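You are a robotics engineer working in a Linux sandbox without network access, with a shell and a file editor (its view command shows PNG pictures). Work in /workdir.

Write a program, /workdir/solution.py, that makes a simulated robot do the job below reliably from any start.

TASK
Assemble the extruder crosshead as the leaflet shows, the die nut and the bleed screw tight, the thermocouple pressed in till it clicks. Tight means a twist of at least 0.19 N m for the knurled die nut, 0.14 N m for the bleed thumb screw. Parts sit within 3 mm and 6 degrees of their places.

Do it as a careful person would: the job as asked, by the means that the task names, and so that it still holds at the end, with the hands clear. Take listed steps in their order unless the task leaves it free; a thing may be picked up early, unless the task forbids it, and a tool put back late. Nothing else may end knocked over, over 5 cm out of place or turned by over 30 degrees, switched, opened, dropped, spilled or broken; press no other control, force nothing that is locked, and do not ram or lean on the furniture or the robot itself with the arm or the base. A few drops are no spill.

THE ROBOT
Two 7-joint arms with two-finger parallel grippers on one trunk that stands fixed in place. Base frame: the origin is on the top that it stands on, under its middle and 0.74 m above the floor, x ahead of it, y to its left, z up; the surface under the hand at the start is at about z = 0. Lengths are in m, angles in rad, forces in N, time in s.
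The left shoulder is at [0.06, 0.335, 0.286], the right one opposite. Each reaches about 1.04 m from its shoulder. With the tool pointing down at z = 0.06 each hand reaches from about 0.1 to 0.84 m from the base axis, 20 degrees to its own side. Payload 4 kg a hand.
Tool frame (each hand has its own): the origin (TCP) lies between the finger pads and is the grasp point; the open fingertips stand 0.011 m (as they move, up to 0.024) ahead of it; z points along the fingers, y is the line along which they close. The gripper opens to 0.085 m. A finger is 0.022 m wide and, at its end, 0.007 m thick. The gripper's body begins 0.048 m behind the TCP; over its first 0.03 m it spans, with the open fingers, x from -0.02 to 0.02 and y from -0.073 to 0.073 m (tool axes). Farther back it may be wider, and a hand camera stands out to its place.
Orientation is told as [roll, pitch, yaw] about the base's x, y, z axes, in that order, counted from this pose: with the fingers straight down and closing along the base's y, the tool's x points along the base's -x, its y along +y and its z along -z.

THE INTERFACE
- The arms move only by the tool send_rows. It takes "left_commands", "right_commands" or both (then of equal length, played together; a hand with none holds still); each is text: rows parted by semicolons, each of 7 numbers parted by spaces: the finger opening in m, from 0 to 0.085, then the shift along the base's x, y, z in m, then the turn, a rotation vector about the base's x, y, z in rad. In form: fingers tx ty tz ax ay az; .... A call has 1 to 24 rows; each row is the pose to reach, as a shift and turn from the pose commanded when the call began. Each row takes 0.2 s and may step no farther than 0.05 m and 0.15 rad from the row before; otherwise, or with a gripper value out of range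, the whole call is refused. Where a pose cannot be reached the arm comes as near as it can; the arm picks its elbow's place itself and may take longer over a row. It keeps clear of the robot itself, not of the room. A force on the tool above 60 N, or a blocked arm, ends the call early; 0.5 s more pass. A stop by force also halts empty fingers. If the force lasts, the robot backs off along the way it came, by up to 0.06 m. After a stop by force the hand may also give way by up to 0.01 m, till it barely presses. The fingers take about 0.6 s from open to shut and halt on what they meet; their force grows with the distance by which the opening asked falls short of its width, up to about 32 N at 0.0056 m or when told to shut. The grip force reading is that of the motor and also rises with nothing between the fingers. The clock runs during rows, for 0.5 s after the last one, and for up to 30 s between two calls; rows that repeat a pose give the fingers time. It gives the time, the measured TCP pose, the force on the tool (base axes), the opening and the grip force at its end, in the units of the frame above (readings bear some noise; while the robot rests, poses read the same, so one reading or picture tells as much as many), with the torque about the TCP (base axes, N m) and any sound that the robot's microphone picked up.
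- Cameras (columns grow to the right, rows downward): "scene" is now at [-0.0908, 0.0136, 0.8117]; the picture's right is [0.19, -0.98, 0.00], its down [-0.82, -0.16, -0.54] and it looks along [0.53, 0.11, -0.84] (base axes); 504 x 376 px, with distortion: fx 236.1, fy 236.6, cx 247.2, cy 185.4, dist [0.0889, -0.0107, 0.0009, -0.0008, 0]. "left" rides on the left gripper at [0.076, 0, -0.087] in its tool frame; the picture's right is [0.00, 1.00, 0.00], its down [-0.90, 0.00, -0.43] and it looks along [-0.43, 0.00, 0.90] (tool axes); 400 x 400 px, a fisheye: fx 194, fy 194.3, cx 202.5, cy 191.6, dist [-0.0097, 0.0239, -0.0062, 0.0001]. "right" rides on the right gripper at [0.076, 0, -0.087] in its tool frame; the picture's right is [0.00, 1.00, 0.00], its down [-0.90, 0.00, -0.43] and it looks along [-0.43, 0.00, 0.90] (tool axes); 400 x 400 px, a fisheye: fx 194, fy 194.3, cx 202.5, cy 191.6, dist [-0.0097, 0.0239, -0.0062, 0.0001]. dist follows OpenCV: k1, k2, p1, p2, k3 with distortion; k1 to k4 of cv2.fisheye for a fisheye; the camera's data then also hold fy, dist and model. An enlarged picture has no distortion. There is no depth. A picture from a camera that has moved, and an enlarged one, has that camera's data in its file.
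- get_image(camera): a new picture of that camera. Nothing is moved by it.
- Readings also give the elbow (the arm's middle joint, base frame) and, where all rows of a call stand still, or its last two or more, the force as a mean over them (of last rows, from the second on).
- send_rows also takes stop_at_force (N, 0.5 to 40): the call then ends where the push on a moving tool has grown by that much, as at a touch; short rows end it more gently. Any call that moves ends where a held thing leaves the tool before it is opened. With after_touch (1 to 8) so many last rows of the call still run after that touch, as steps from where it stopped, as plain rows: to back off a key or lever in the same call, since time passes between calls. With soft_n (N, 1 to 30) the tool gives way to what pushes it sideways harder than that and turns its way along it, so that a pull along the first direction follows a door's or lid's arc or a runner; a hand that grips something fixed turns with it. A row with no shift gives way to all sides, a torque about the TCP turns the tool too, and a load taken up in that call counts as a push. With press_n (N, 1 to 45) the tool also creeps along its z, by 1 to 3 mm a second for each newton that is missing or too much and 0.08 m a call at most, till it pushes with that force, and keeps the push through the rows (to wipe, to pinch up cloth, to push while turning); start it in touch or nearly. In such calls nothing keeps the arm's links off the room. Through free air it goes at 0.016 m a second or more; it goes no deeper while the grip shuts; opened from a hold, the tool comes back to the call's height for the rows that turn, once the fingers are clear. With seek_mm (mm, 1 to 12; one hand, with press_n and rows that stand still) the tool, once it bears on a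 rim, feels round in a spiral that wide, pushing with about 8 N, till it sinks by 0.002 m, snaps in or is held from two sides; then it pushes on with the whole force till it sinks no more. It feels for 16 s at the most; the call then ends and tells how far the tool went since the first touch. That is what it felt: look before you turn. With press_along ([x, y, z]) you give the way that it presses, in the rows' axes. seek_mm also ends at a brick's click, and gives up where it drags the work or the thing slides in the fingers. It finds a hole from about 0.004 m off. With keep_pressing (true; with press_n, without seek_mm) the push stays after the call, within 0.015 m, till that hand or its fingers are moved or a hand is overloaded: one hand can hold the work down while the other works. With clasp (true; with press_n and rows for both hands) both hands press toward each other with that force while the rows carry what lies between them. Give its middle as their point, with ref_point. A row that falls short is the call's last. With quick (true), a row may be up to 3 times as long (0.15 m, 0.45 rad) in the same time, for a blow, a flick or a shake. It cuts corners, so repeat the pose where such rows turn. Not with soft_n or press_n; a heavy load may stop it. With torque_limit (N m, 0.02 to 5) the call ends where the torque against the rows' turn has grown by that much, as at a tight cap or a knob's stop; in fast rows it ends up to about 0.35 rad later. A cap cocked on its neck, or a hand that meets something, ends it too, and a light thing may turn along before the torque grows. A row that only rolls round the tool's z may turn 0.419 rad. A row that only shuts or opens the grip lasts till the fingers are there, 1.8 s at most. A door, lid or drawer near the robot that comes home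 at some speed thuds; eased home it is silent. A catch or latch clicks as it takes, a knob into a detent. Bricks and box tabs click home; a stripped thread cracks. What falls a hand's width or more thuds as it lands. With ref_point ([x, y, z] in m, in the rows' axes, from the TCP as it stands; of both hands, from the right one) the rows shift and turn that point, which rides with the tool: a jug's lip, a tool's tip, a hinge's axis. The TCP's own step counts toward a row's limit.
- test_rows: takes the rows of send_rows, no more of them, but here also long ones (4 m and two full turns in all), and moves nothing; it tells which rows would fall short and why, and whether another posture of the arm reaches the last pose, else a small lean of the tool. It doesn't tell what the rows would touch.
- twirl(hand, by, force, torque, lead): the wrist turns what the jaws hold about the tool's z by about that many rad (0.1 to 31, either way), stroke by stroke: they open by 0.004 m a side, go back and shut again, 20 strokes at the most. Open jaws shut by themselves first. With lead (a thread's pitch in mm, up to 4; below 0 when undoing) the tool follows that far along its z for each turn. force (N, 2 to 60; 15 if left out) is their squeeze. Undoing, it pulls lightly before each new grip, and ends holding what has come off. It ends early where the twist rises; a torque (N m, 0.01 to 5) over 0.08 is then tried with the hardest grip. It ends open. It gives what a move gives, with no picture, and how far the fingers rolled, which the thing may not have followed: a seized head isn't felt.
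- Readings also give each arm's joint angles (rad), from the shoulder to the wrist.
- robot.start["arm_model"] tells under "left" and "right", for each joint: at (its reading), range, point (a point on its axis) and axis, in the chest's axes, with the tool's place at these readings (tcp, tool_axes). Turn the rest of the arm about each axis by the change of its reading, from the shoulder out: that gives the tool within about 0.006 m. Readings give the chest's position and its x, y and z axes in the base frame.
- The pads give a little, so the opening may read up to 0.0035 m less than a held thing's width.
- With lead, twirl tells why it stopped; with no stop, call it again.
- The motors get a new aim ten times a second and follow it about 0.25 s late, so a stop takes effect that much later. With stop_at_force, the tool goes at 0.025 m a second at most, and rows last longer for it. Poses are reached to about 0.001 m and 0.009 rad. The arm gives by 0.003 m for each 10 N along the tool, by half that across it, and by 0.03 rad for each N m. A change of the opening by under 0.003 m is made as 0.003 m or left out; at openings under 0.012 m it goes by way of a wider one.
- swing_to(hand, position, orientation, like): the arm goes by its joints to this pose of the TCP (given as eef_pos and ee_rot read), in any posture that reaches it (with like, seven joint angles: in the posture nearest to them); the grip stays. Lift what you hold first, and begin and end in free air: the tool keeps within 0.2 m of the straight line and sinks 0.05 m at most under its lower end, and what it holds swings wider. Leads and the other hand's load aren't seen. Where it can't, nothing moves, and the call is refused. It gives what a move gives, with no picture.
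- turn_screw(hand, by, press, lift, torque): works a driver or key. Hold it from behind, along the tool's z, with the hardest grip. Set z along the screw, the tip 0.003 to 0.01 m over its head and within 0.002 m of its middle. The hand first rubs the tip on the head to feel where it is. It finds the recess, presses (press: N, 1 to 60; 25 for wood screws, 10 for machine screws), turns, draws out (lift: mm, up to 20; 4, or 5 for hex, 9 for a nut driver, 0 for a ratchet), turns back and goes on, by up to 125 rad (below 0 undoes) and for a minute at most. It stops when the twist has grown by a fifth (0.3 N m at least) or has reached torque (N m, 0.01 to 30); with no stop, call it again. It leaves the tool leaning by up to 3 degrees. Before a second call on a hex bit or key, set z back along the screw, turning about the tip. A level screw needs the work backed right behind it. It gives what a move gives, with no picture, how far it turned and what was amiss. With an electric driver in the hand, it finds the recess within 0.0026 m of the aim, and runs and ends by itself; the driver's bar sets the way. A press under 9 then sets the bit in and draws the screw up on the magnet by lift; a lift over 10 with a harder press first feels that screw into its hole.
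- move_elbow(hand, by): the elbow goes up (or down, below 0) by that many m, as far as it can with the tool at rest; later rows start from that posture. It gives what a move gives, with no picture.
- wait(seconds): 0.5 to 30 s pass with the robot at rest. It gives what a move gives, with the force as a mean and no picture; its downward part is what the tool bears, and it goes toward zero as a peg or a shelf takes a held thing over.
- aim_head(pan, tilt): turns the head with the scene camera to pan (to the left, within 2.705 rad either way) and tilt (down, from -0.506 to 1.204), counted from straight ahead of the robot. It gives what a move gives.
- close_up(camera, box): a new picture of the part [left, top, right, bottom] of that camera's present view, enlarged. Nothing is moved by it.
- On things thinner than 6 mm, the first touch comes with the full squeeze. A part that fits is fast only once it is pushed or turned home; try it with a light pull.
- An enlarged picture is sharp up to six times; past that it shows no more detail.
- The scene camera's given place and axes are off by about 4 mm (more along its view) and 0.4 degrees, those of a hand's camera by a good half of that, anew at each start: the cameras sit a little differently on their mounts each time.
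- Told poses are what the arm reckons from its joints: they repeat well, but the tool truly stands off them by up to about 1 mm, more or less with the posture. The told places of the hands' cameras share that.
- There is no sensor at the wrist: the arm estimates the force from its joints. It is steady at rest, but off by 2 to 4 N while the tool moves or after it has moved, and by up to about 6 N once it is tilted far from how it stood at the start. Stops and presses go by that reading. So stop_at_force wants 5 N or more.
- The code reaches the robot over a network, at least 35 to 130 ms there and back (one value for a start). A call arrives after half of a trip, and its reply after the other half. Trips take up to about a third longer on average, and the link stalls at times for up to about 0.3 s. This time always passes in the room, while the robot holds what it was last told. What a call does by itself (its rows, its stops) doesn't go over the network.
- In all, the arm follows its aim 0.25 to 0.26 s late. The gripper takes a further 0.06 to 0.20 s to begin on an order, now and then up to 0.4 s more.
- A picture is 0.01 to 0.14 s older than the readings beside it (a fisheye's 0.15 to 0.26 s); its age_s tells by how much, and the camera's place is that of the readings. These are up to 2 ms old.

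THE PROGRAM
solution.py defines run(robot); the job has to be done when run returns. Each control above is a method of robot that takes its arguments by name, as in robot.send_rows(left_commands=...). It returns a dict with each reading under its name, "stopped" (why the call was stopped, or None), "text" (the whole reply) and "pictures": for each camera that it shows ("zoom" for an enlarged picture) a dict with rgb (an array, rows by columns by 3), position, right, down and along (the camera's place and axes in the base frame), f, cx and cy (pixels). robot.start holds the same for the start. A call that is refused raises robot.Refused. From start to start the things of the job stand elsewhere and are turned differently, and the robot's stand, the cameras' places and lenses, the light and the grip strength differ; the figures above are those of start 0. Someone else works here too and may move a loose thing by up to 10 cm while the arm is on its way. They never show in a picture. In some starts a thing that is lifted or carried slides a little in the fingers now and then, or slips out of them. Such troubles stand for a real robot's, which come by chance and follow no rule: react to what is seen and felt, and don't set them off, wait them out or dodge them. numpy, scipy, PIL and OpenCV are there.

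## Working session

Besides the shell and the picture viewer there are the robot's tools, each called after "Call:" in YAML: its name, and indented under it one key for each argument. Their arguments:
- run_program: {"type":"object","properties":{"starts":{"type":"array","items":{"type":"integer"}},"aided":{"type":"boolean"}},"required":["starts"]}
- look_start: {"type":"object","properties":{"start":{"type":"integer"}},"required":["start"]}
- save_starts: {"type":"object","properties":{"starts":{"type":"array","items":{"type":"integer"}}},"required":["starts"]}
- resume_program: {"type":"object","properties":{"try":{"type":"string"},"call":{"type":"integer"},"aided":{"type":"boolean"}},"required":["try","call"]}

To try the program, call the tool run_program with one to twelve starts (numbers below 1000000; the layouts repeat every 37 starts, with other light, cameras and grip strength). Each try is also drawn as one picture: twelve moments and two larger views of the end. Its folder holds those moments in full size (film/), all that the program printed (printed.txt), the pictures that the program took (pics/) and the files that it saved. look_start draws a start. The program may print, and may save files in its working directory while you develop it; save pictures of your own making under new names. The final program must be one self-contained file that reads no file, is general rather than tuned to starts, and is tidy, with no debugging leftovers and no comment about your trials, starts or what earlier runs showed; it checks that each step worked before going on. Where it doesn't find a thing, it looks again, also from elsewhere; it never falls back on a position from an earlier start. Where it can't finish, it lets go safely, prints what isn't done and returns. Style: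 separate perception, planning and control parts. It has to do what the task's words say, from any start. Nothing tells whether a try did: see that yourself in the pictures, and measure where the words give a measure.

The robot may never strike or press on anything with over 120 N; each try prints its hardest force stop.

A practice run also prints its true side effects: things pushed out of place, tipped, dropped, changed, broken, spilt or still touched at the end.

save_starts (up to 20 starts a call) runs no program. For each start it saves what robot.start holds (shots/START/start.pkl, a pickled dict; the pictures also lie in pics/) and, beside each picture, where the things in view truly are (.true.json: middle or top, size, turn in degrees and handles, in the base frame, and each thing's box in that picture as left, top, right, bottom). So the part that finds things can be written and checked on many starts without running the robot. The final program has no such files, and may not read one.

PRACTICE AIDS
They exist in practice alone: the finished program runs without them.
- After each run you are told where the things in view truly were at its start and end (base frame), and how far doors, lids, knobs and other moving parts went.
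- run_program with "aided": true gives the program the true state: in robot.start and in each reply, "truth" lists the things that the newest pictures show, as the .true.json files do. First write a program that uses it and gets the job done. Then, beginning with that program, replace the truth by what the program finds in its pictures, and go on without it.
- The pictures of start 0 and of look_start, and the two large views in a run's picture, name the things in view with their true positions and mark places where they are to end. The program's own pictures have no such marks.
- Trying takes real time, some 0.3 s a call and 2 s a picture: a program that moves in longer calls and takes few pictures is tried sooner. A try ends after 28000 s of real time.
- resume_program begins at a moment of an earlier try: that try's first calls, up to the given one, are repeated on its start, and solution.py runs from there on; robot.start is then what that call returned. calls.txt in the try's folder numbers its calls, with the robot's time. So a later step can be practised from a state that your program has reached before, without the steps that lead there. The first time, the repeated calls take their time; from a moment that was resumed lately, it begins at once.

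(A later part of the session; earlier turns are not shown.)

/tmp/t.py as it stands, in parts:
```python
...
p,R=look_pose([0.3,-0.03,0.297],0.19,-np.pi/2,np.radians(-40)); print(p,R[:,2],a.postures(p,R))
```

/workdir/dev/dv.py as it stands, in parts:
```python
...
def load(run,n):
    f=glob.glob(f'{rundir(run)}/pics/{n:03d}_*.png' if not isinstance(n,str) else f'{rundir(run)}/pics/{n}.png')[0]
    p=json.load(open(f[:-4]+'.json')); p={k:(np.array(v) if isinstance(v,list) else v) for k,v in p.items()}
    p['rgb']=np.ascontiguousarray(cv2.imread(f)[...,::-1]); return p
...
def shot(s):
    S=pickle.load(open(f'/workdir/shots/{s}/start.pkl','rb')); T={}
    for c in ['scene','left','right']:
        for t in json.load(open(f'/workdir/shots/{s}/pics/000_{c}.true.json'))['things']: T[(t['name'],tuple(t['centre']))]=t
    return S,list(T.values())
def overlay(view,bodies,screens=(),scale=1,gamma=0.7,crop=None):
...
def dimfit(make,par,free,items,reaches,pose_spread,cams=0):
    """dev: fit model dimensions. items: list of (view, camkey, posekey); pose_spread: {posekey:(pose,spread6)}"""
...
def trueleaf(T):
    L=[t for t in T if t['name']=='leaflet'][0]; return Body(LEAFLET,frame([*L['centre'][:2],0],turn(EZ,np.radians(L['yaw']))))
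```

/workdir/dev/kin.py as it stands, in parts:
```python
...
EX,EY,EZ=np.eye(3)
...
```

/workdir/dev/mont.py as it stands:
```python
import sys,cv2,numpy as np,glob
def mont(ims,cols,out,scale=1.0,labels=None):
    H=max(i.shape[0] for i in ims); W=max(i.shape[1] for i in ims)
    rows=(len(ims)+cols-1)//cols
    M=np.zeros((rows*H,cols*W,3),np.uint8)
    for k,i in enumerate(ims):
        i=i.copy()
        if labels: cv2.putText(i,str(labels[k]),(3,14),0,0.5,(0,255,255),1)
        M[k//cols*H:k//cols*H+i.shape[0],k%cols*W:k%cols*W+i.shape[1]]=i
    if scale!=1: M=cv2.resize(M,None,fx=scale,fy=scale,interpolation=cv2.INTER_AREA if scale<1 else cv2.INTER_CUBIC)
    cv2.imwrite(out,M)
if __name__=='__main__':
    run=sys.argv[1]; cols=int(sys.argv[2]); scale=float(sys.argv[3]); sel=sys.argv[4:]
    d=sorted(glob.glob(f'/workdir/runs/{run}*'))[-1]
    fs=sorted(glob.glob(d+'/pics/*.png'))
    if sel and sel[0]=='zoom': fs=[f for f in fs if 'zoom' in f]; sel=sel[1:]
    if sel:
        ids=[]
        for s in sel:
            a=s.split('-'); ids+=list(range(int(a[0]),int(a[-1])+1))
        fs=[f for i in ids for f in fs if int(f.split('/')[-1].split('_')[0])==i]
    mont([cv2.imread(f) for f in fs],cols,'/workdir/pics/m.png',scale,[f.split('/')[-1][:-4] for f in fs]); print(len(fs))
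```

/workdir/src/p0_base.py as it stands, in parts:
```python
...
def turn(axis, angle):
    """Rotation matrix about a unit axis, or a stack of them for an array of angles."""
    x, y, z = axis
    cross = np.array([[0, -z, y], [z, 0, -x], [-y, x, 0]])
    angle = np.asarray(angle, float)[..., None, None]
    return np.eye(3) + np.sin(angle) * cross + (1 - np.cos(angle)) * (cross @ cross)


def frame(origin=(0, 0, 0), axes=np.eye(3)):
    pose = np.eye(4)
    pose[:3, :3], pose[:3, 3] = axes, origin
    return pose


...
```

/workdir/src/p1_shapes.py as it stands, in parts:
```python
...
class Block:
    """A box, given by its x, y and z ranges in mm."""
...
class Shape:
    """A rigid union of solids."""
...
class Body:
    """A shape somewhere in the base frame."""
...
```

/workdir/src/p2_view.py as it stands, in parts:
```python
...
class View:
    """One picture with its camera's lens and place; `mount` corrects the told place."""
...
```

```bash
cd /workdir; cat src/p1b_models.py src/p2_view.py
```

```text
# ======================================================================================
# Models: the parts and the bench (sizes in mm)
# ======================================================================================

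ALONG_X = turn(EY, np.pi / 2)
HEATER_HOLES = [(x, y) for x in (-35, 35) for y in (-35, 35)]

# The crosshead's frame lies on the bench under its bore: x toward the bleed block, y to the wall.
CROSSHEAD = Shape(
    Block((-135, 112), (-58, 58), (0, 8.3), "blue"),
    Block((-48, 48), (-48, 48), (8.3, 66), "steel"),
    Block((-128, -48), (-27, 27), (8.3, 62), "steel"),
    Block((48, 100), (-18, 18), (8.3, 56), "steel"),
    rod(29.5, -140, -128, "steel", (0, 0, 40.3), ALONG_X),
    Lathed(["steel", (0, 66), (21.25, 66), (21.25, 81), (20.2, 82), (16.3, 82), (15.4, 80.5), "hole", (0, 80.5)]),
    *(spot(6.35, (x, y, 66)) for x, y in HEATER_HOLES),
    spot(3.1, (-68, 0, 62)),
    spot(4.2, (82, 0, 56)),
    Block((-108.35, -99.65), (-20.3, 20.3), (62, 62.02), "hole"))

RACK = Shape(
    Block((-96, 96), (-52, 52), (0, 24), "cream"),
    *(spot(6.35, (x, -24, 24)) for x in (-72, -24, 24, 72)),
    spot(4.2, (72, 24, 24)), spot(6.2, (24, 24, 24)), spot(3.1, (-24, 24, 24)),
    Block((-76.35, -67.65), (3.7, 44.3), (24, 24.02), "hole"))

LEAFLET = Shape(*(Block((-210, 210), (-1.5, 1.5), (0, 281), "paper", frame((0, side * 0.095, 0), turn(EX, side * 0.345)))
                  for side in (-1, 1)))


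@dataclass(eq=False)
class Kind:
    """A kind of part. Its frame is at the middle of its underside, z up as it is fitted."""
    name: str
    shape: Shape
    count: int
    tilts: tuple        # tilts of its axis, in degrees, at which it can rest on the bench
    holds: tuple        # (width, lowest z, highest z) of each stretch that the pads can grip
    round: bool = True

    @property
    def height(self):
        return self.shape.skin(2 * MM)[:, 2].max()

    @lru_cache(maxsize=None)
    def rests(self):
        """Its poses at rest on the bench, with its middle over the origin."""
        turns = [turn(EY, np.radians(tilt)) for tilt in self.tilts]
        if not self.round:
            turns.append(turn(EY, np.pi / 2) @ turn(EZ, np.pi / 2))
        return [frame((*(-R[:2, 2] * self.height / 2), -(self.shape.skin(2 * MM) @ R[2]).min()), R) for R in turns]


HEATER = Kind("cartridge heater", Shape(Lathed([
    "steel", (0, 0), (5, 0), (6, 1), (6, 41), "ceramic", (8, 41), (8, 61), (3, 61), "brass", (3, 66), (0, 66)])),
    4, (0, 87), ((16.7, 41, 61),))
SLIDE = Kind("screen slide", Shape(
    Block((-4, 4), (-20, 20), (0, 47), "steel"), Block((-7, 7), (-20, 20), (47, 63), "red"),
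    spot(16, (4, 0, 22), "brass", ALONG_X), spot(16, (-4, 0, 22), "brass", ALONG_X.T)),
    1, (0, 86, 180), ((14.1, 47, 63),), round=False)
THERMOCOUPLE = Kind("thermocouple", Shape(Lathed([
    "steel", (0, 0), (2, 0), (2.8, 1), (2.8, 16), (7, 16), (7.8, 17), (7.8, 31), (6.8, 32),
    "yellow", (6.8, 51), (5.8, 52), (0, 52)])),
    1, (0, 93, 180), ((15.6, 16, 32), (13.6, 32, 52)))
SCREW = Kind("bleed screw", Shape(Lathed([
    "brass", (0, 0), (3, 0), (3.9, 1), (3.9, 13), (7, 13), (7, 18), (12.5, 18), (12.5, 30.5), (12, 31), (0, 31)])),
    1, (0, 65, 90, 180), ((25.5, 18, 31), (7.8, 0, 13)))
CARTRIDGE = Kind("flow cartridge", Shape(Lathed([
    "steel", (0, 0), (14, 0), (15, 1), (15, 8), "black", (15, 10), "steel", (15, 22), "black", (15, 31),
    "steel", (15, 67), (14, 68), (7.3, 68), (6.2, 67), "hole", (0, 67)])),
    1, (0, 90, 180), ((30, 0, 68),))
TIP = Kind("guide tip", Shape(Lathed([
    "brass", (0, 0), (4.8, 0), (5.8, 1), (5.8, 19), (7.9, 19), (7.9, 28), (2.2, 41), (0, 41)])),
    1, (0, 88), ((15.8, 19, 28),))
CUP = Kind("die cup", Shape(Lathed([
    "black", (9, 14), (15.3, 14), (15.3, 1), (16.3, 0), (19, 0), (19, 33.3), (18.3, 34), (11.6, 34), (10.9, 33.3),
    (10.9, 30), (9, 30), (9, 14)])),
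    1, (0, 90, 180), ((38.1, 0, 34),))
DIE = Kind("extrusion die", Shape(Lathed([
    "steel", (2.5, 6), (6, 0), (10.6, 0), (10.6, 6), (8, 6), (8, 17), (7, 18), (2.5, 18), "hole", (2.5, 6)])),
    1, (0, 103, 180), ((16, 6, 18), (21.6, 0, 6)))
RING = Kind("thrust ring", Shape(Lathed([
    "copper", (8.4, 0.7), (9.1, 0), (17.2, 0), (18, 0.8), (18, 8.2), (17.2, 9), (9.1, 9), (8.4, 8.3), (8.4, 0.7)])),
    1, (0, 90), ((36, 0, 9),))
NUT = Kind("die nut", Shape(Lathed([
    "hole", (12, 58), (22, 58), (22, 0), "gunmetal", (25.5, 0), (26.5, 1), (26.5, 62.3), (25.8, 63), (12, 63), (12, 58)])),
    1, (0, 90, 180), ((53.9, 0, 63),))
KINDS = (HEATER, SLIDE, THERMOCOUPLE, SCREW, CARTRIDGE, TIP, CUP, DIE, RING, NUT)


class Part(Body):
    def __init__(self, kind, pose, score=0.0):
        super().__init__(kind.shape, pose)
        self.kind, self.score = kind, score

    @property
    def axis(self):
        return self.pose[:3, 2]

    @property
    def middle(self):
        return self.pose[:3, 3] + self.axis * self.kind.height / 2


# ======================================================================================
# Perception: pictures and edge fitting
# ======================================================================================

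class View:
    """One picture with its camera's lens and place; `mount` corrects the told place."""

    def __init__(self, picture, mount=np.eye(4)):
        self.rgb = np.asarray(picture["rgb"])
        self.told = frame(picture["position"], np.c_[picture["right"], picture["down"], picture["along"]])
        self.told[:3, :3] = Rotation.from_matrix(self.told[:3, :3]).as_matrix()
        self.focal = np.array([picture["f"], picture.get("fy", picture["f"])])
        self.centre = np.array([picture["cx"], picture["cy"]])
        self.model, self.dist = picture.get("model"), picture.get("dist")
        self.size = np.array(self.rgb.shape[1::-1])
        self.smooth = cv2.GaussianBlur(self.rgb.astype(np.float32), (0, 0), 0.8)
        self.pose = self.told @ mount

    @property
    def eye(self):
        return self.pose[:3, 3]

    def project(self, points, pose=None):
        """Pixels of base-frame points; those outside the lens's field land far off the picture."""
        seen = local(self.pose if pose is None else pose, points)
        aside = np.maximum(np.hypot(seen[..., 0], seen[..., 1]), 1e-12)
        angle = np.arctan2(aside, seen[..., 2])
        if self.model == "fisheye":
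            out = angle * np.polyval([*self.dist[::-1], 1], angle ** 2)
        else:
            out = np.tan(np.minimum(angle, 1.3))
            if self.model == "radial":
                out = out * (1 + self.dist[0] * out ** 2 + self.dist[1] * out ** 4)
        out = np.where(angle < (1.08 if self.model else 1.3), out, 10)
        return seen[..., :2] * (out / aside)[..., None] * self.focal + self.centre

    def shows(self, pixels, border=2):
        return ((pixels >= border) & (pixels <= self.size - 1 - border)).all(-1)

    def pixel_size(self, point):
        return np.linalg.norm(point - self.eye) / self.focal[0]


def sample(image, pixels):
    """Values of an image at a two-dimensional array of pixel places."""
    return cv2.remap(image, pixels.astype(np.float32), None, cv2.INTER_LINEAR, borderMode=cv2.BORDER_REPLICATE)


class Outline:
    """The edges of a body that one view can see, and the picture's contrast across them."""

    def __init__(self, view, body, screens, reach):
        grain = view.pixel_size(body.pose[:3, 3])
        points, directions = body.shape.edges(local(body.pose, view.eye), max(4 * grain, 0.8 * MM))
        self.reach = max(2.5, reach / grain)
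        world = placed(body.pose, points)
        keep = np.flatnonzero(view.shows(view.project(world), 4))
        for screen in (body, *screens):
            keep = keep[~screen.hides(world[keep], view.eye)]
        self.view, self.body, self.points, self.grain = view, body, points[keep], grain
        self.pixels = view.project(world[keep])
        along = unit(view.project(placed(body.pose, self.points + 1e-4 * directions[keep])) - self.pixels)
        self.normals = along[:, ::-1] * (1, -1)
        self.steps = np.arange(-np.ceil(self.reach) - 2, np.ceil(self.reach) + 2.1, 0.5)
        self.contrast = np.zeros((len(keep), len(self.steps)))
        if len(keep):
            across = self.pixels[:, None] + self.steps[:, None] * self.normals[:, None]
            colours = np.sqrt(sum(sample(view.smooth, across + k * along[:, None]) for k in (-1.5, 0, 1.5)) / 3 + 8)
            self.contrast[:, 1:-1] = np.linalg.norm(colours[:, 2:] - colours[:, :-2], axis=2)

    def matches(self):
        """For each point, the offset in pixels to the likeliest edge, and a weight for it."""
        before, here, after = self.contrast[:, :-2], self.contrast[:, 1:-1], self.contrast[:, 2:]
        steps, rows = self.steps[1:-1], np.arange(len(here))
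        peak = (here >= before) & (here > after) & (np.abs(steps) <= self.reach)
        strength = peak * here ** 2 / (here ** 2 + 0.35 ** 2)
        best = (strength * np.exp(-(steps / self.reach) ** 2)).argmax(1)
        a, b, c = before[rows, best], here[rows, best], after[rows, best]
        return steps[best] + 0.25 * (c - a) / np.maximum(2 * b - a - c, 1e-6), strength[rows, best]

    def support(self):
        """The share of the points that lie on an edge of the picture."""
        offsets, weights = self.matches()
        return float(np.mean((np.abs(offsets) < 1.3) & (weights > 0.2))) if len(offsets) else 0.0


def fit_edges(arrange, spread, screens=(), reaches=(2 * MM, 1 * MM, 0.5 * MM, 0.3 * MM)):
    """Least-squares fit of models to the edges in pictures.

    `arrange(x)` gives a list of (view, camera pose, body) for the unknowns x, which start at zero
    and are expected within `spread`. Returns x and the share of the edges that were found."""
    spread = np.asarray(spread, float)
    x = np.zeros(len(spread))

    def outlines(reach):
        for view, pose, _ in arrange(x):
            view.pose = pose
        return [Outline(view, body, screens, reach) for view, _, body in arrange(x)]

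    def across(lines, x):
        return np.concatenate([((view.project(placed(body.pose, line.points), pose) - line.pixels)
                                * line.normals).sum(1) for line, (view, pose, body) in zip(lines, arrange(x))])

    for reach in reaches:
        lines = outlines(reach)
        offsets, weights = map(np.concatenate, zip(*(line.matches() for line in lines)))
        scale = np.concatenate([np.full(len(line.points), max(0.5, line.reach / 4)) for line in lines])
        slopes = np.stack([across(lines, x + 0.01 * step) for step in np.diag(spread)], 1) / 0.01
        change = np.zeros(len(x))
        for _ in range(6):
            trust = 0.1 * weights / (scale ** 2 + (offsets - slopes @ change) ** 2) / (
                1 + ((offsets - slopes @ change) / (3 * scale)) ** 2)
            change = np.linalg.solve(slopes.T * trust @ slopes + np.eye(len(x)), slopes.T * trust @ offsets - x / spread)
        x = x + change * spread
    lines = outlines(0)
    return x, float(np.average([line.support() for line in lines], weights=[len(line.points) + 1e-9 for line in lines]))
```

```bash
cd /workdir; cat dev/dv.py dev/kin.py dev/lib0.py
```

```text
import sys,os,re,glob,json,pickle,time; sys.path.insert(0,'/workdir/dev')
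for _f in sorted(glob.glob('/workdir/src/p*.py')): exec(compile(open(_f).read(),_f,'exec'))
from mont import mont
np.set_printoptions(precision=4,suppress=True,linewidth=170)
def rundir(run): 
    g=glob.glob(f'/workdir/runs/{run}')+sorted(glob.glob(f'/workdir/runs/{run}*')); return g[0]
def load(run,n):
    f=glob.glob(f'{rundir(run)}/pics/{n:03d}_*.png' if not isinstance(n,str) else f'{rundir(run)}/pics/{n}.png')[0]
    p=json.load(open(f[:-4]+'.json')); p={k:(np.array(v) if isinstance(v,list) else v) for k,v in p.items()}
    p['rgb']=np.ascontiguousarray(cv2.imread(f)[...,::-1]); return p
def zooms(run): return sorted(int(f.split('/')[-1].split('_')[0]) for f in glob.glob(f'{rundir(run)}/pics/*zoom.png'))
def shot(s):
    S=pickle.load(open(f'/workdir/shots/{s}/start.pkl','rb')); T={}
    for c in ['scene','left','right']:
        for t in json.load(open(f'/workdir/shots/{s}/pics/000_{c}.true.json'))['things']: T[(t['name'],tuple(t['centre']))]=t
    return S,list(T.values())
def overlay(view,bodies,screens=(),scale=1,gamma=0.7,crop=None):
    im=(255*(view.rgb[...,::-1]/255.)**gamma).astype(np.uint8); im=cv2.resize(im,None,fx=scale,fy=scale,interpolation=cv2.INTER_CUBIC); allp=[]
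    for b in bodies:
        o=Outline(view,b,screens,0); off,w=o.matches()
        for p,f,k in zip(o.pixels,off,w):
            q=(p+0.5)*scale-0.5; allp.append(q); cv2.circle(im,(int(q[0]*16),int(q[1]*16)),12,(0,255,0) if abs(f)<1.3 and k>0.2 else (0,0,255),-1,cv2.LINE_AA,4)
    if crop and allp:
        a=np.array(allp); lo=np.maximum(a.min(0)-15,0).astype(int); hi=(a.max(0)+15).astype(int); im=im[lo[1]:hi[1],lo[0]:hi[0]]; k=crop/max(im.shape[:2]); im=cv2.resize(im,None,fx=k,fy=k,interpolation=cv2.INTER_AREA)
    return im
def rectify(v,o,u,w,ur,vr,s=8,grid=5,gamma=0.7):
    U,V=np.meshgrid(np.arange(ur[0]*s,ur[1]*s)/s,np.arange(vr[1]*s,vr[0]*s,-1)/s)
    X=np.array(o)+(U[...,None]*np.array(u)+V[...,None]*np.array(w))/1000
    im=cv2.remap(np.ascontiguousarray(v.rgb[...,::-1]),v.project(X).astype(np.float32),None,cv2.INTER_CUBIC)
    im=(255*(im/255.)**gamma).astype(np.uint8); ov=im.copy()
    if grid:
      for a in range(-(-ur[0]//grid)*grid,ur[1],grid):
        x=int((a-ur[0])*s); cv2.line(ov,(x,0),(x,9999),(255,255,0),1)
        if a%(2*grid)==0: [cv2.putText(i,str(a),(x-6,im.shape[0]-4),0,0.4,(0,0,255),1) for i in (im,ov)]
      for a in range(-(-vr[0]//grid)*grid,vr[1],grid):
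        y=int((vr[1]-a)*s); cv2.line(ov,(0,y),(9999,y),(255,255,0),1)
        if a%(2*grid)==0: [cv2.putText(i,str(a),(2,y+4),0,0.4,(0,0,255),1) for i in (im,ov)]
    return cv2.addWeighted(im,0.75,ov,0.25,0)
def dimfit(make,par,free,items,reaches,pose_spread,cams=0):
    """dev: fit model dimensions. items: list of (view, camkey, posekey); pose_spread: {posekey:(pose,spread6)}"""
    pk=list(pose_spread); ck=sorted({c for _,c,_ in items if c is not None}); par=dict(par)
    poses={k:v[0] for k,v in pose_spread.items()}; mounts={c:np.eye(4) for c in ck}; mounts[None]=np.eye(4)
    acc=np.zeros(6*len(pk)+6*len(ck)+len(free))
    sp=np.r_[np.concatenate([pose_spread[k][1] for k in pk]),np.tile([.002]*3+[.004]*3,len(ck)),[2.0]*len(free)]
    for reach in reaches:
        sh=make(par); lines=[]
        for v,c,k in items: v.pose=v.told@mounts[c]; lines.append(Outline(v,Body(sh,poses[k]),getattr(v,'screens',()),reach))
        off,w=map(np.concatenate,zip(*(l.matches() for l in lines))); scale=np.concatenate([np.full(len(l.points),max(.5,l.reach/4)) for l in lines])
        J=np.zeros((len(off),len(sp))); i0=0
        alt=[make({**par,f:par[f]+0.02}) for f in free]
        for l,(v,c,k) in zip(lines,items):
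            s=slice(i0,i0+len(l.points)); i0=s.stop
            if not len(l.points): continue
            def d(pts,P,C): return ((v.project(placed(P,pts),C)-l.pixels)*l.normals).sum(1)
            for j in range(6):
                e=np.zeros(6); a=6*pk.index(k)+j; e[j]=sp[a]*.01; J[s,a]=d(l.points,nudged(poses[k],e),v.pose)/.01
                if c is not None: a=6*len(pk)+6*ck.index(c)+j; e[j]=sp[a]*.01; J[s,a]=d(l.points,poses[k],nudged(v.pose,e))/.01
            from scipy.spatial import cKDTree
            eye=local(poses[k],v.eye); spc=max(4*l.grain,.8*MM)
            for j,a in enumerate(alt):
                p,t=a.edges(eye,spc); i=cKDTree(p).query(l.points)[1]; dd=p[i]-l.points; dd-=t[i]*(dd*t[i]).sum(1)[:,None]
                dd[np.linalg.norm(dd,axis=1)>5e-5]=0
                J[s,len(sp)-len(free)+j]=d(l.points+dd,poses[k],v.pose)/.01
        ch=np.zeros(len(sp))
        for _ in range(8):
            r=off-J@ch; tr=0.1*w/(scale**2+r**2)/(1+(r/(3*scale))**2); H=J.T*tr@J+np.eye(len(sp)); ch=np.linalg.solve(H,J.T*tr@off-acc/sp)
        ch*=sp; acc+=ch
        for i,k in enumerate(pk): poses[k]=nudged(poses[k],ch[6*i:6*i+6])
        for i,c in enumerate(ck): mounts[c]=nudged(mounts[c],ch[6*len(pk)+6*i:][:6])
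        for i,f in enumerate(free): par[f]+=ch[len(sp)-len(free)+i]
    sd=np.sqrt(np.diag(np.linalg.inv(H)))*sp
    print('rms px',np.sqrt(np.median(r[w>.5]**2)),' '.join('%s=%.2f(%.2f)'%(f,par[f],sd[len(sp)-len(free)+i]) for i,f in enumerate(free)))
    for v,c,k in items: v.pose=v.told@mounts[c]
    return par,poses,mounts
KEY=dict(zip(['heater','slide','thermo','screw','flow','tip','cup','extrusion','ring','nut'],KINDS))
def truepart(t):
    for k,kind in KEY.items():
        if k in t['name']:
            R=turn(EZ,np.radians(t['yaw']))@turn(EY,np.radians(t['tilt'])); c=np.array(t['centre'],float)
            P=frame(c-R[:,2]*kind.height/2,R)
            if t['foot_top_z'][0]<0.002: P[2,3]-=placed(P,kind.shape.skin(.002))[:,2].min()
            return Part(kind,P)
def trueleaf(T):
    L=[t for t in T if t['name']=='leaflet'][0]; return Body(LEAFLET,frame([*L['centre'][:2],0],turn(EZ,np.radians(L['yaw']))))
def turns(axis, angle):
    """Rotation matrices about one unit axis, for an array of angles."""
    x, y, z = axis
    K = np.array([[0, -z, y], [z, 0, -x], [-y, x, 0]])
    a = np.asarray(angle, float)[..., None, None]
    return np.eye(3) + np.sin(a) * K + (1 - np.cos(a)) * (K @ K)
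EX,EY,EZ=np.eye(3)
def wrap(a): return (a+np.pi)%(2*np.pi)-np.pi
class Arm:
    def __init__(self, model, chest):
        at = np.array(model['at']); self.low, self.high = np.array(model['range']).T
        points = np.array(model['point'] + [model['tcp']]) + chest
        axes = np.array(model['axis']); tool = np.array(model['tool_axes']).T
        for j in range(6, -1, -1):
            back = turns(unit(axes[j]), -at[j])
            points[j + 1:] = points[j] + (points[j + 1:] - points[j]) @ back.T
            axes[j + 1:] = axes[j + 1:] @ back.T
            tool = back @ tool
        self.points, self.axes, self.tool = points, np.round(axes), tool
        self.sign = self.axes.sum(1)
        self.shoulder = np.array([*points[0, :2], points[1, 2]])
        self.upper, self.fore, self.hand = np.diff(points[[1, 3, 5, 7], 2])
    def forward(self, q):
        q = np.atleast_2d(q)
        R = np.broadcast_to(np.eye(3), (len(q), 3, 3)); P = np.empty((len(q), 8, 3)); A = np.empty((len(q), 7, 3))
        P[:, 0] = self.points[0]
        for j in range(7):
            A[:, j] = R @ self.axes[j]
            R = R @ turns(self.axes[j], q[:, j])
            P[:, j + 1] = P[:, j] + R @ (self.points[j + 1] - self.points[j])
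        return P, R @ self.tool, A
    def follow(self, q, p, R, steps=4):
        q = np.array(np.atleast_2d(q), float)
        for _ in range(steps):
            P, Rq, A = self.forward(q)
            e = np.c_[p - P[:, 7], Rot.from_matrix(R @ Rq.transpose(0, 2, 1)).as_rotvec()]
            J = np.concatenate([np.cross(A, P[:, 7:] - P[:, :7]), A], 2)
            d = (J @ np.linalg.solve(J.transpose(0, 2, 1) @ J + 1e-5 * np.eye(6), e[..., None]))[..., 0]
            q += d / np.maximum(1, np.abs(d).max(1) / 0.4)[:, None]
        return q, np.linalg.norm(e, axis=1)
    def postures(self, p, R, swivels=np.radians(np.arange(-90, 91, 15))):
        W = p - self.hand * R[:, 2]; D = W - self.shoulder; d = np.linalg.norm(D)
        c = (d * d - self.upper ** 2 - self.fore ** 2) / (2 * self.upper * self.fore)
        if abs(c) > 1: return np.empty((0, 7))
        q4 = np.arccos(c); D /= d
        up = unit(EZ - D * D[2]); side = np.cross(D, up)
        out = np.cos(swivels)[:, None] * up + np.sin(swivels)[:, None] * side
        b = np.arctan2(self.fore * np.sin(q4), self.upper + self.fore * c)
        z = np.cos(b) * D + np.sin(b) * out; y = np.cross(out, D)
        U = np.stack([np.cross(y, z), y, z], 2)
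        H = (U @ turns(EY, q4)).transpose(0, 2, 1) @ R @ self.tool.T
        def zyz(M, s):
            return np.c_[np.arctan2(s * M[:, 1, 2], s * M[:, 0, 2]), s * np.arccos(np.clip(M[:, 2, 2], -1, 1)), np.arctan2(s * M[:, 2, 1], -s * M[:, 2, 0])]
        q = np.vstack([np.c_[zyz(U, s), np.full(len(U), q4), zyz(H, t)] for s in (1, -1) for t in (1, -1)]) * self.sign
        return q[((q > self.low + 0.1) & (q < self.high - 0.1)).all(1)]
import numpy as np, time, cv2, pickle, json
from scipy.spatial.transform import Rotation as Rot
R0=np.diag([-1.,1,-1])
def Rof(rpy): return Rot.from_euler('xyz',rpy).as_matrix()@R0
def rpyof(R): return Rot.from_matrix(R@R0.T).as_euler('xyz')
def unit(v): v=np.array(v,float); return v/np.linalg.norm(v)
def rot(axis,a): return Rot.from_rotvec(unit(axis)*a).as_matrix()
CAMP=np.array([0.076,0,-0.087]); CAMA=unit([-0.4321,0,0.9018])
def look_pose(target,dist,az,el):
    """tool pose whose camera looks at target, looking toward azimuth az, el below horizontal"""
    d=np.array([np.cos(el)*np.cos(az),np.cos(el)*np.sin(az),-np.sin(el)])
    y=np.array([-np.sin(az),np.cos(az),0])
    Rc=np.c_[y,np.cross(d,y),d]
    Tc=np.c_[[0,1,0],np.cross(CAMA,[0,1,0]),CAMA]
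    R=Rc@Tc.T
    return np.array(target)-d*dist-R@CAMP,R
def project(p,X):
    X=np.atleast_2d(X)-p['position']
    c=np.c_[X@p['right'],X@p['down'],X@p['along']]
    if p.get('model')=='fisheye':
        r=np.hypot(c[:,0],c[:,1]); th=np.arctan2(r,c[:,2]); k=p['dist']
        td=th*(1+k[0]*th**2+k[1]*th**4+k[2]*th**6+k[3]*th**8)
        x=c[:,:2]*(td/np.maximum(r,1e-9))[:,None]
    else:
        x=c[:,:2]/c[:,2:]
        if p.get('model')=='radial':
            k=p['dist']; r2=(x**2).sum(1); u,v=x.T
            g=1+k[0]*r2+k[1]*r2**2+k[4]*r2**3
            x=np.c_[u*g+2*k[2]*u*v+k[3]*(r2+2*u*u),v*g+k[2]*(r2+2*v*v)+2*k[3]*u*v]
    return x*[p['f'],p.get('fy',p['f'])]+[p['cx'],p['cy']]
LOG=open('log.txt','w')
def log(*a): print(*a,file=LOG,flush=True)
class B:
    def __init__(s,robot):
        s.r=robot; s.n=0; s.last=dict(robot.start); s.g={h:s.last[h+'_width'] for h in('left','right')}
        s.g={h:min(v,0.085) for h,v in s.g.items()}
        s.pics=dict(robot.start['pictures'])
        s.cmd={h:s.pose(h) for h in s.g}
    def call(s,name,**k):
        t=time.time(); r=getattr(s.r,name)(**k)
        kk=k.get('hand') or ('left' if 'left_commands' in k else 'right')
        s.last.update(r); s.pics.update(r.get('pictures') or {})
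        s.n+=1; log(s.n,'>',name,{a:b for a,b in k.items() if 'commands' not in a},'wall %.2f'%(time.time()-t),'t',r.get('time_s'),'pics',list(r.get('pictures') or {}),r.get('stopped'),*[(k,r[k]) for k in r if any(w in k for w in ('force','width','sound','eef_pos')) and (k.startswith(kk) or 'sound' in k)])
        return r
    def pose(s,h): return np.array(s.last[h+'_eef_pos']),Rof(s.last[h+'_ee_rot'])
    def swing(s,h,p,R,**k):
        r=s.call('swing_to',hand=h,position=[float(x) for x in p],orientation=[float(x) for x in rpyof(R)],**k); s.cmd[h]=(np.array(p),R); return r
    def move(s,h,p,R=None,g=None,step=0.045,hold=0,**k):
        p0,Ra=s.cmd[h]; R=Ra if R is None else R; g=s.g[h] if g is None else g; s.g[h]=g
        d=np.array(p)-p0; w=Rot.from_matrix(R@Ra.T).as_rotvec()
        n=max(1,int(np.ceil(max(np.linalg.norm(d)/step,np.linalg.norm(w)/0.14))))
        fr=list(np.arange(1,n+1)/n)+[1]*hold; f0=0
        while fr:
            c,fr=fr[:24],fr[24:]
            rows='; '.join(' '.join('%.5f'%x for x in [g,*(d*(f-f0)),*(w*(f-f0))]) for f in c); f0=c[-1]
            r=s.call('send_rows',**{h+'_commands':rows},**k)
            if r['stopped']: s.cmd[h]=s.pose(h); return r
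        s.cmd[h]=(np.array(p),R)
        return r
    def zoom(s,cam,X,size,fresh=True):
        p=s.call('get_image',camera=cam)['pictures'][cam] if fresh else s.pics[cam]
        u=project(p,X)[0]; d=np.linalg.norm(np.array(X)-p['position']); hw=max(size/d*p['f']/2,10)
        H,W=p['rgb'].shape[:2]
        box=[int(max(0,u[0]-hw)),int(max(0,u[1]-hw)),int(min(W,u[0]+hw)),int(min(H,u[1]+hw))]
        return s.call('close_up',camera=cam,box=box)['pictures']['zoom']
def truth(r,name): return [t for t in r['truth'] if name in t['name']]
```

View /workdir/start0/pics/000_scene.png

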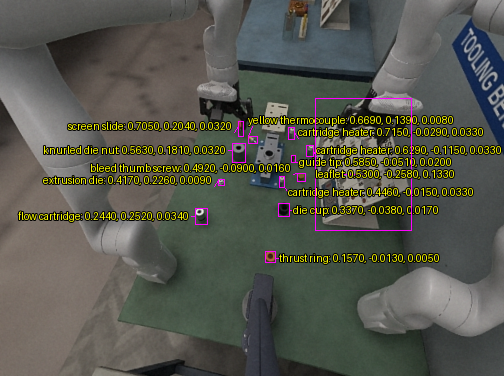

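```bash
cd /workdir; cat > dev/t2.py <<'E'
from dv import *
ims=[]
for s in range(37):
    S,T=shot(s); im=S['pictures']['scene']['rgb'][...,::-1].copy(); cv2.putText(im,str(s),(5,25),0,0.9,(0,0,255),2); ims.append(im)
for k in range(3):
    a=ims[k*12:k*12+12+(k==2)]
    while len(a)%4: a.append(a[0]*0)
    cv2.imwrite(f'/workdir/pics/all{k}.png',np.vstack([np.hstack(a[i:i+4]) for i in range(0,len(a),4)]))
E
cd dev; python3 t2.py; cat /workdir/dev/mont.py; ls /workdir/runs /workdir/pics
```

```text
import sys,cv2,numpy as np,glob
def mont(ims,cols,out,scale=1.0,labels=None):
    H=max(i.shape[0] for i in ims); W=max(i.shape[1] for i in ims)
    rows=(len(ims)+cols-1)//cols
    M=np.zeros((rows*H,cols*W,3),np.uint8)
    for k,i in enumerate(ims):
        i=i.copy()
        if labels: cv2.putText(i,str(labels[k]),(3,14),0,0.5,(0,255,255),1)
        M[k//cols*H:k//cols*H+i.shape[0],k%cols*W:k%cols*W+i.shape[1]]=i
    if scale!=1: M=cv2.resize(M,None,fx=scale,fy=scale,interpolation=cv2.INTER_AREA if scale<1 else cv2.INTER_CUBIC)
    cv2.imwrite(out,M)
if __name__=='__main__':
    run=sys.argv[1]; cols=int(sys.argv[2]); scale=float(sys.argv[3]); sel=sys.argv[4:]
    d=sorted(glob.glob(f'/workdir/runs/{run}*'))[-1]
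    fs=sorted(glob.glob(d+'/pics/*.png'))
    if sel and sel[0]=='zoom': fs=[f for f in fs if 'zoom' in f]; sel=sel[1:]
    if sel:
        ids=[]
        for s in sel:
            a=s.split('-'); ids+=list(range(int(a[0]),int(a[-1])+1))
        fs=[f for i in ids for f in fs if int(f.split('/')[-1].split('_')[0])==i]
    mont([cv2.imread(f) for f in fs],cols,'/workdir/pics/m.png',scale,[f.split('/')[-1][:-4] for f in fs]); print(len(fs))
/workdir/pics:
all0.png
all1.png
all2.png
m.png
m0.png
m1.png
m2.png

/workdir/runs:
003_start5
004_start5
005_start5
006_start5
007_start5
008_start42
008_start5
008_start79
```

View /workdir/pics/all0.png

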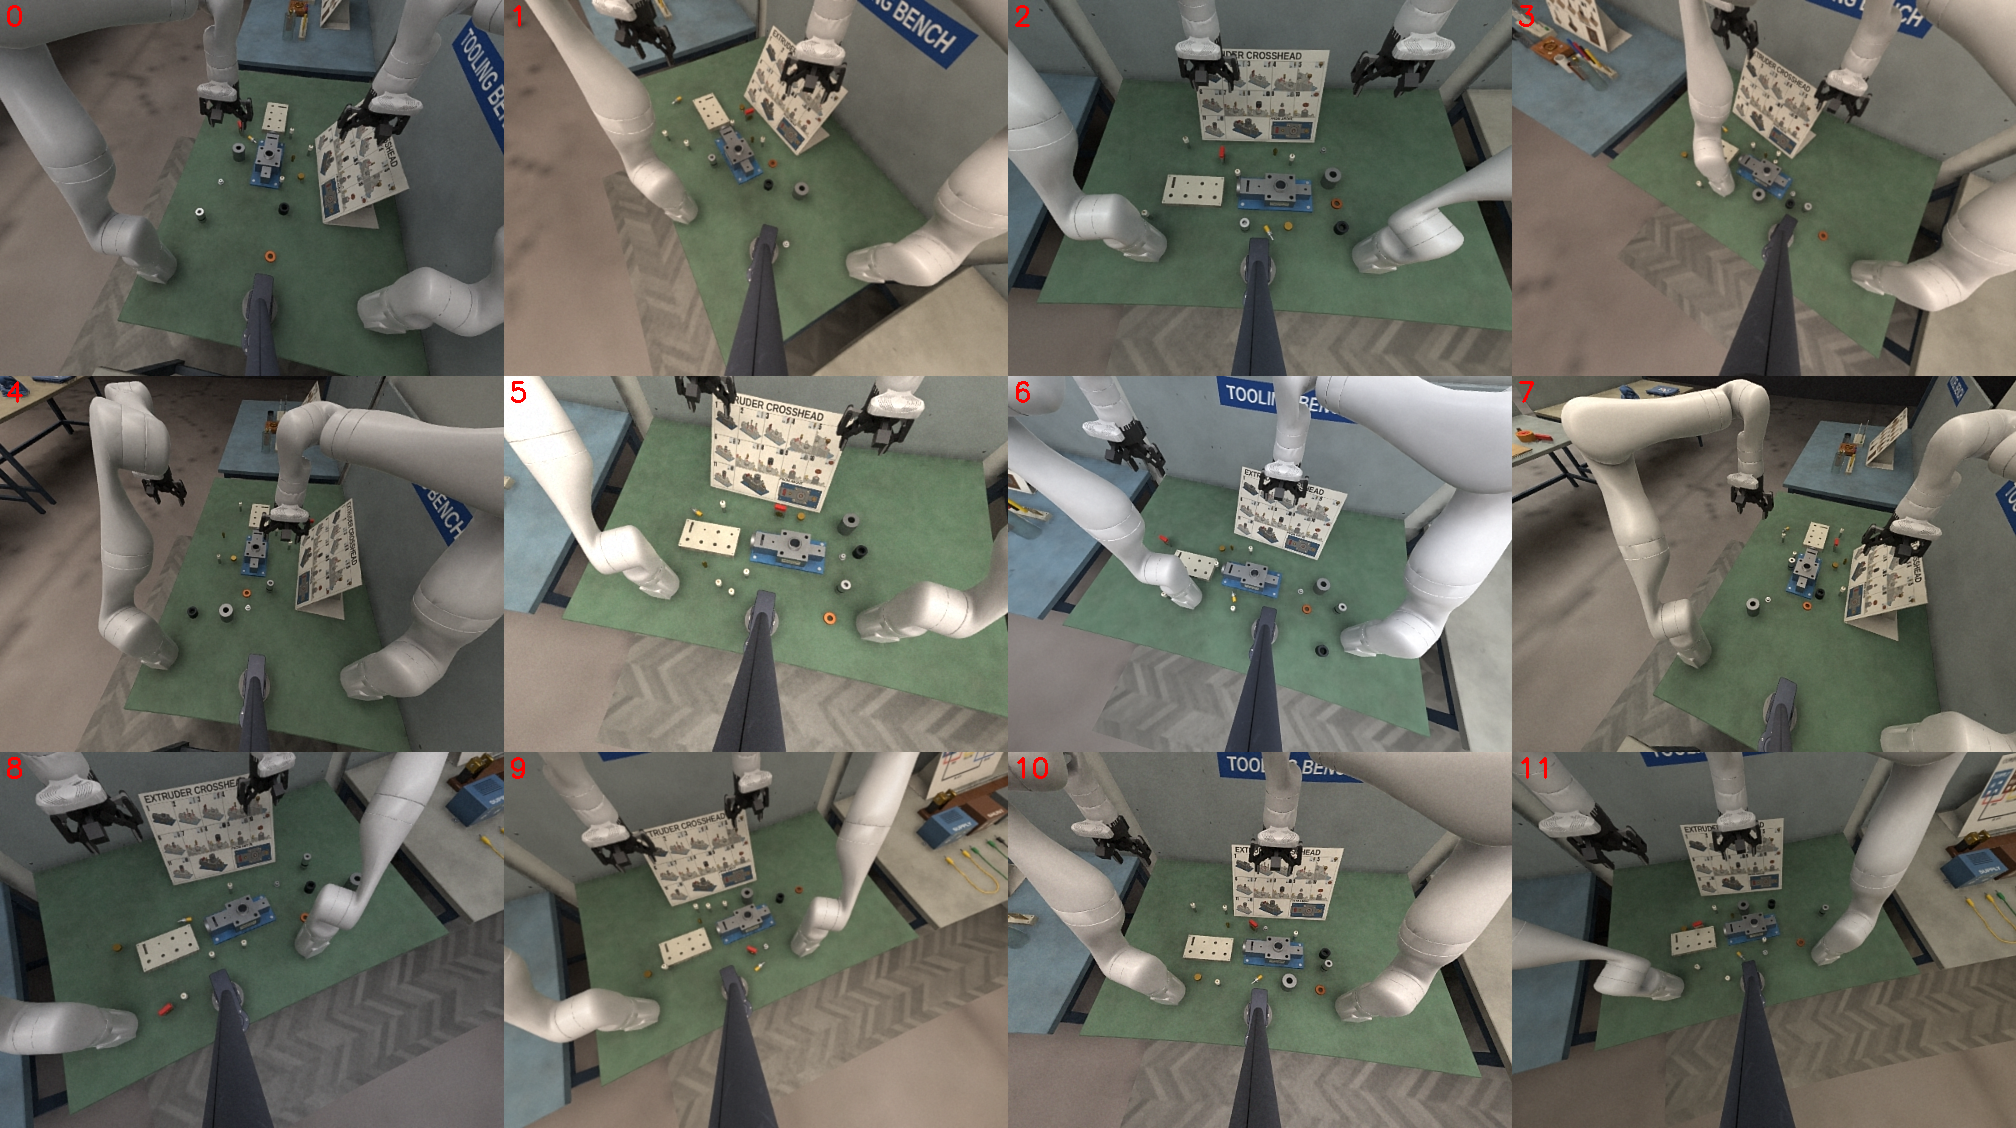

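View /workdir/pics/all1.png

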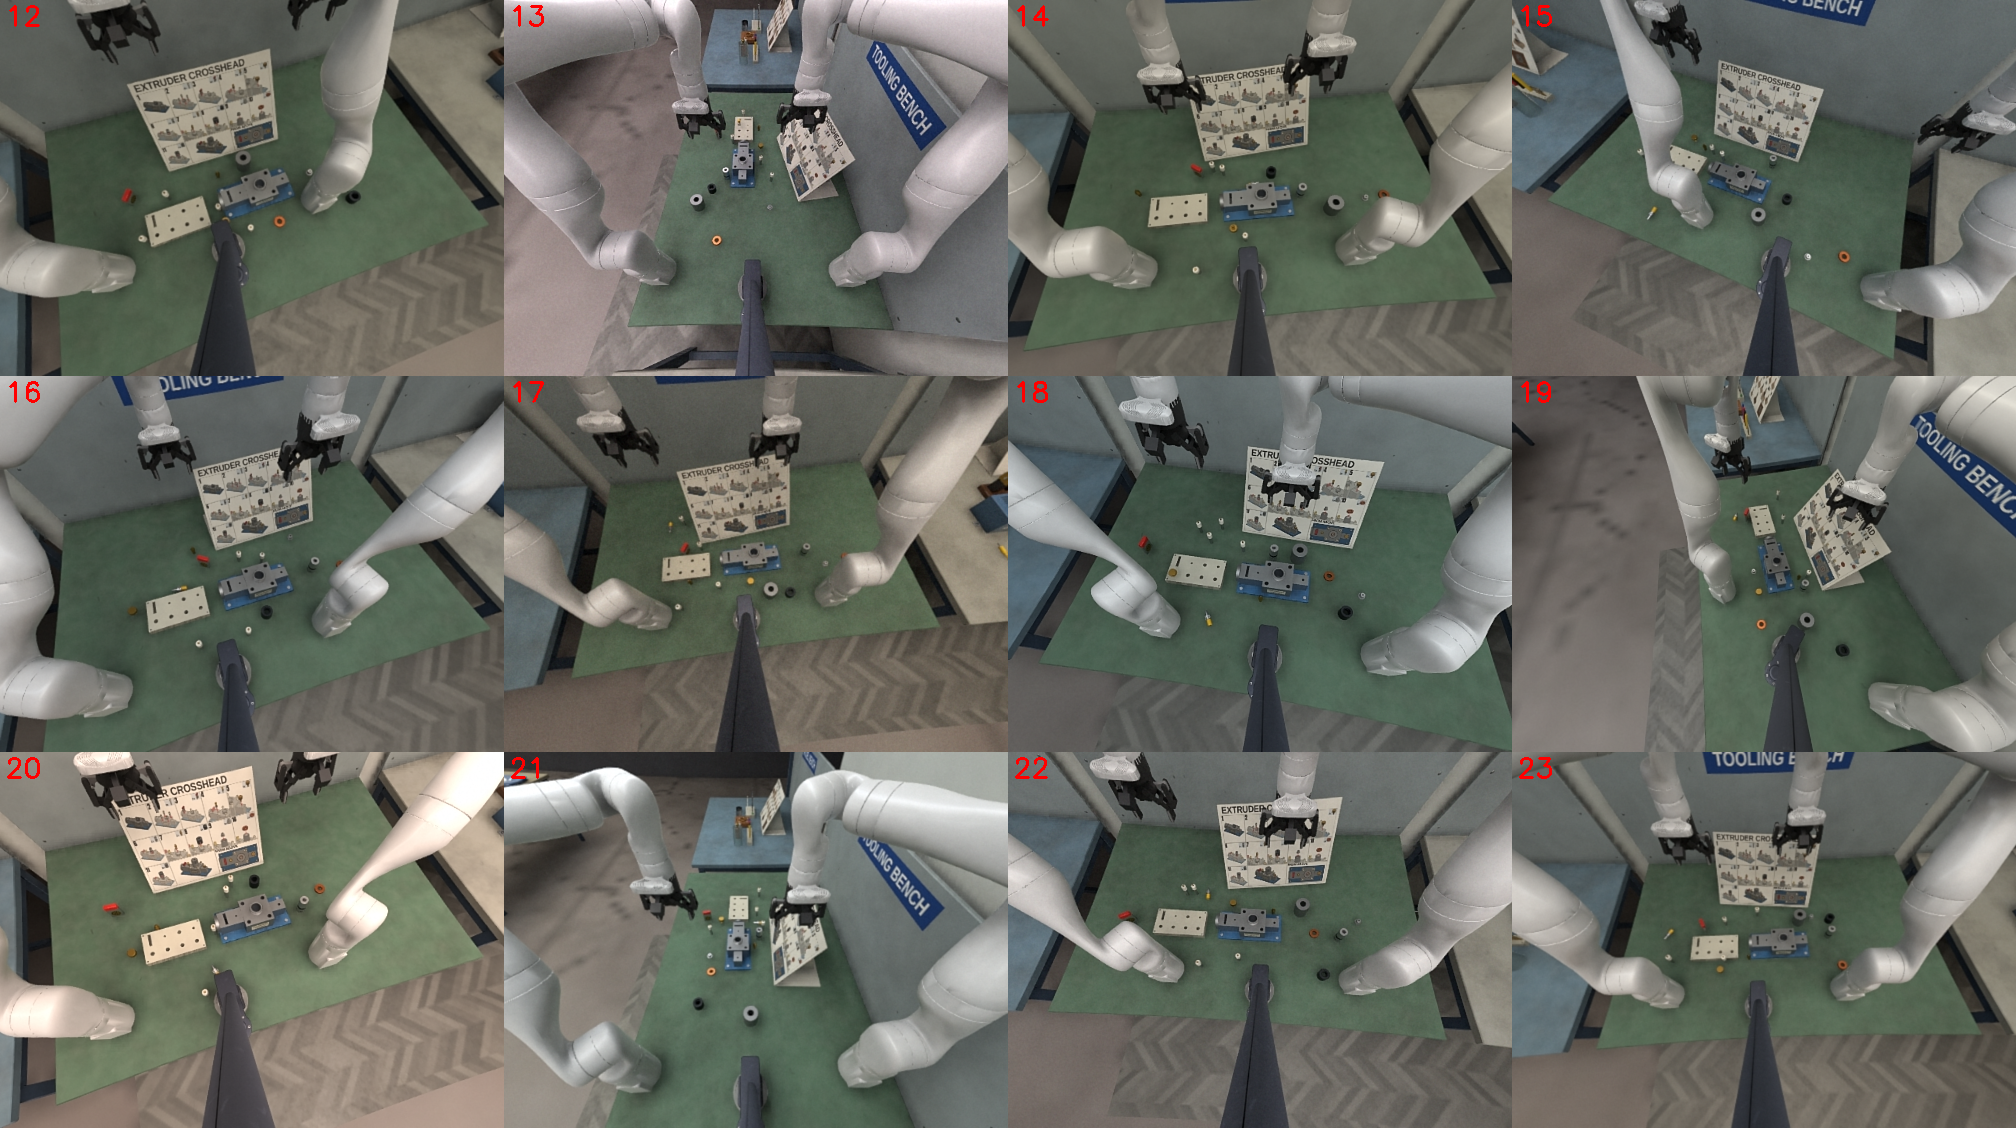

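```bash
cd /workdir; cat dev/e3.py; cd dev; python3 -c "
from dv import *
S,T=shot(5)
for t in T: print(t['name'],t['centre'],t['yaw'],t['tilt'],t['foot_top_z'])
par,poses,mounts=pickle.load(open('/tmp/xh2.pkl','rb'))
for k,v in poses.items(): print(k,v[:3,3],Rotation.from_matrix(v[:3,:3]).as_euler('xyz',degrees=True))
for s in (18,28,14,35):
    S,T=shot(s); print(s,[ (t['centre'],t['yaw'],t['tilt'],t['foot_top_z']) for t in T if 'screw' in t['name']])
"
```

```text
def down(yaw): return Rof([0,0,yaw])
def run(robot):
    b=B(robot); T=robot.start; log('start wall',time.time())
    arms={h:Arm(T['arm_model'][h],np.array(T['chest position'])) for h in ('left','right')}
    def go(h,poses):
        best=[]; q0=np.array(b.last[h+'_joint angles'])
        for p,R in poses:
            for q in arms[h].postures(np.array(p,float),R,np.radians(np.arange(-60,61,15))):
                path=q0+np.linspace(0,1,20)[:,None]*(q-q0); P=arms[h].forward(path)[0]
                if P[:,2:7,2].min()<0.12 or P[:,7,2].min()<min(p[2],P[0,7,2])-0.03 or (P[:,:,0]+0.0*P[:,:,2]).max()>0.55: continue
                best.append((np.abs(q-q0).max()+0.2*np.abs(q-q0).sum()-2*P[-1,3,2],len(best),q,p,R))
        for c,_,q,p,R in sorted(best)[:40:5]:
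            try:
                q=arms[h].follow(q,np.array(p),R)[0][0]
                t0=b.last['time_s']; r=b.swing(h,p,R,like=[float(x) for x in q]); log('like',q0.round(2),q.round(2),np.round(r[h+'_joint angles']-q,2),r['time_s']-t0); return True
            except robot.Refused as e: log('refused',e,q0.round(2),q.round(2))
        log('NO WAY',len(best)); return False
    def view(h,X,dist,az,el,rolls=[0]):
        p,R=look_pose(X,dist,np.radians(az),np.radians(el)); d=R@CAMA
        return go(h,[(X+rot(d,a)@(p-X),rot(d,a)@R) for a in rolls])
    C=np.array([0.26,-0.059,0.06])
    def shots(h):
        b.zoom(h,C,0.13); b.zoom(h,C+[0,0.09,-0.01],0.11,False); b.zoom(h,C+[0,-0.07,-0.02],0.09,False)
    go('right',[([0.3,-0.33,0.5],down(0))])
    for az,el in [(0,64.4),(-90,64.4),(-180,64.4),(90,64.4),(-50,35),(-130,35)]:
        if view('left',C,0.24,az,el): shots('left')
    K=np.array([0.252,0.23,0.025])
    for az,el,d in [(0,64.4,0.3),(120,64.4,0.3),(90,40,0.3)]:
        if view('left',K,d,az,el): b.zoom('left',K,0.23)
    p,R=b.cmd['left']
    for d in [[0.0003,0,0],[0.0003,0,0],[0.0003,0,0],[-0.0003,0,0],[-0.0003,0,0],[0,0.0005,0],[0,0,-0.0005],[0,0,0],[0,0,0]]:
        p=p+d; b.move('left',p); log('small',p.round(4),np.round(b.pose('left')[0]-p,4))
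    b.call('wait',seconds=1.0)
    for X,az,el,d in [([0.146,0.217,0.02],-170,30,0.25),([0.386,0.005,0.03],-80,45,0.2),([0.149,-0.228,0.034],-125,35,0.3),([0.053,-0.205,0.005],-130,50,0.3)]:
        if view('left',np.array(X),d,az,el,[0,np.pi/2,-np.pi/2]): b.zoom('left',X,0.09)
    b.zoom('left',[0,0,0.06],0.3)
    log('end wall',time.time())
cartridge heater [0.135, 0.073, 0.033] -20.0 0 [0.0, 0.066]
cartridge heater [0.365, 0.204, 0.033] 65.0 0 [0.0, 0.066]
cartridge heater [0.085, 0.15, 0.033] -135.0 0 [0.0, 0.066]
cartridge heater [0.065, 0.105, 0.033] 33.0 0 [0.0, 0.066]
screen slide [0.386, 0.005, 0.032] -6.0 0 [0.0, 0.063]
flow cartridge [0.149, -0.228, 0.034] -97.0 0 [0.0, 0.068]
guide tip [0.146, 0.217, 0.02] -40.0 0 [0.0, 0.041]
die cup [0.289, -0.281, 0.017] -91.0 0 [0.0, 0.034]
extrusion die [0.265, -0.229, 0.009] 153.0 0 [0.0, 0.018]
thrust ring [0.053, -0.205, 0.005] -162.0 0 [0.0, 0.009]
knurled die nut [0.377, -0.232, 0.032] -89.0 0 [0.0, 0.063]
yellow thermocouple [0.342, 0.304, 0.008] -114.0 93 [-0.001, 0.018]
bleed thumb screw [0.383, -0.072, 0.016] 92.0 0 [0.0, 0.031]
leaflet [0.539, 0.063, 0.133] -95.0 0 [0.0, 0.265]
008_start5 [ 0.2498 -0.0612 -0.    ] [ -0.      -0.0001 -89.781 ]
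008_start42 [ 0.2491 -0.059  -0.    ] [ -0.0001   0.0001 -90.4758]
008_start79 [ 0.2488 -0.0595  0.    ] [ -0.      0.    -90.094]
18 [([0.221, 0.347, 0.025], 145.0, 17, [0.006, 0.045])]
28 [([0.171, 0.153, 0.025], -75.0, 15, [0.006, 0.044])]
14 [([0.164, 0.043, 0.016], -71.0, 180, [0.0, 0.031])]
35 [([0.308, 0.235, 0.016], -167.0, 180, [0.0, 0.031])]
```

```bash
cd /workdir/dev; cat > t3.py <<'E'
from dv import *
def make(p):
    return Shape(Block((-p['w'],p['w']),(0,1.5),(0,p['L']),'paper',frame((0,p['y0']*MM,0),turn(EX,-p['a']/200))))
par=dict(w=210,L=297,y0=-96.5,a=93.6)
items=[];ps={}
for s in range(37):
    S,T=shot(s); b=trueleaf(T); v=View(S['pictures']['scene']); items.append((v,None,s)); ps[s]=(b.pose,[.002,.002,.002,.003,.003,.006])
par,poses,_=dimfit(make,par,list(par),items,[.012,.012,.008,.006,.004],ps)
sh=Shape(*make(par).solids,Block((-130,130),(0,1.5),(0,220),'paper',frame((0,.0965,0),turn(EX,.42))))
mont([overlay(items[s][0],[Body(sh,poses[s])],scale=3,crop=400) for s in (0,4,13,19,21,1,5,12)],4,'/workdir/pics/m.png')
E
python3 t3.py
```

```text
rms px 0.48507103417556624 w=210.36(0.36) L=297.21(0.49) y0=-95.72(0.56) a=97.40(0.90)
```

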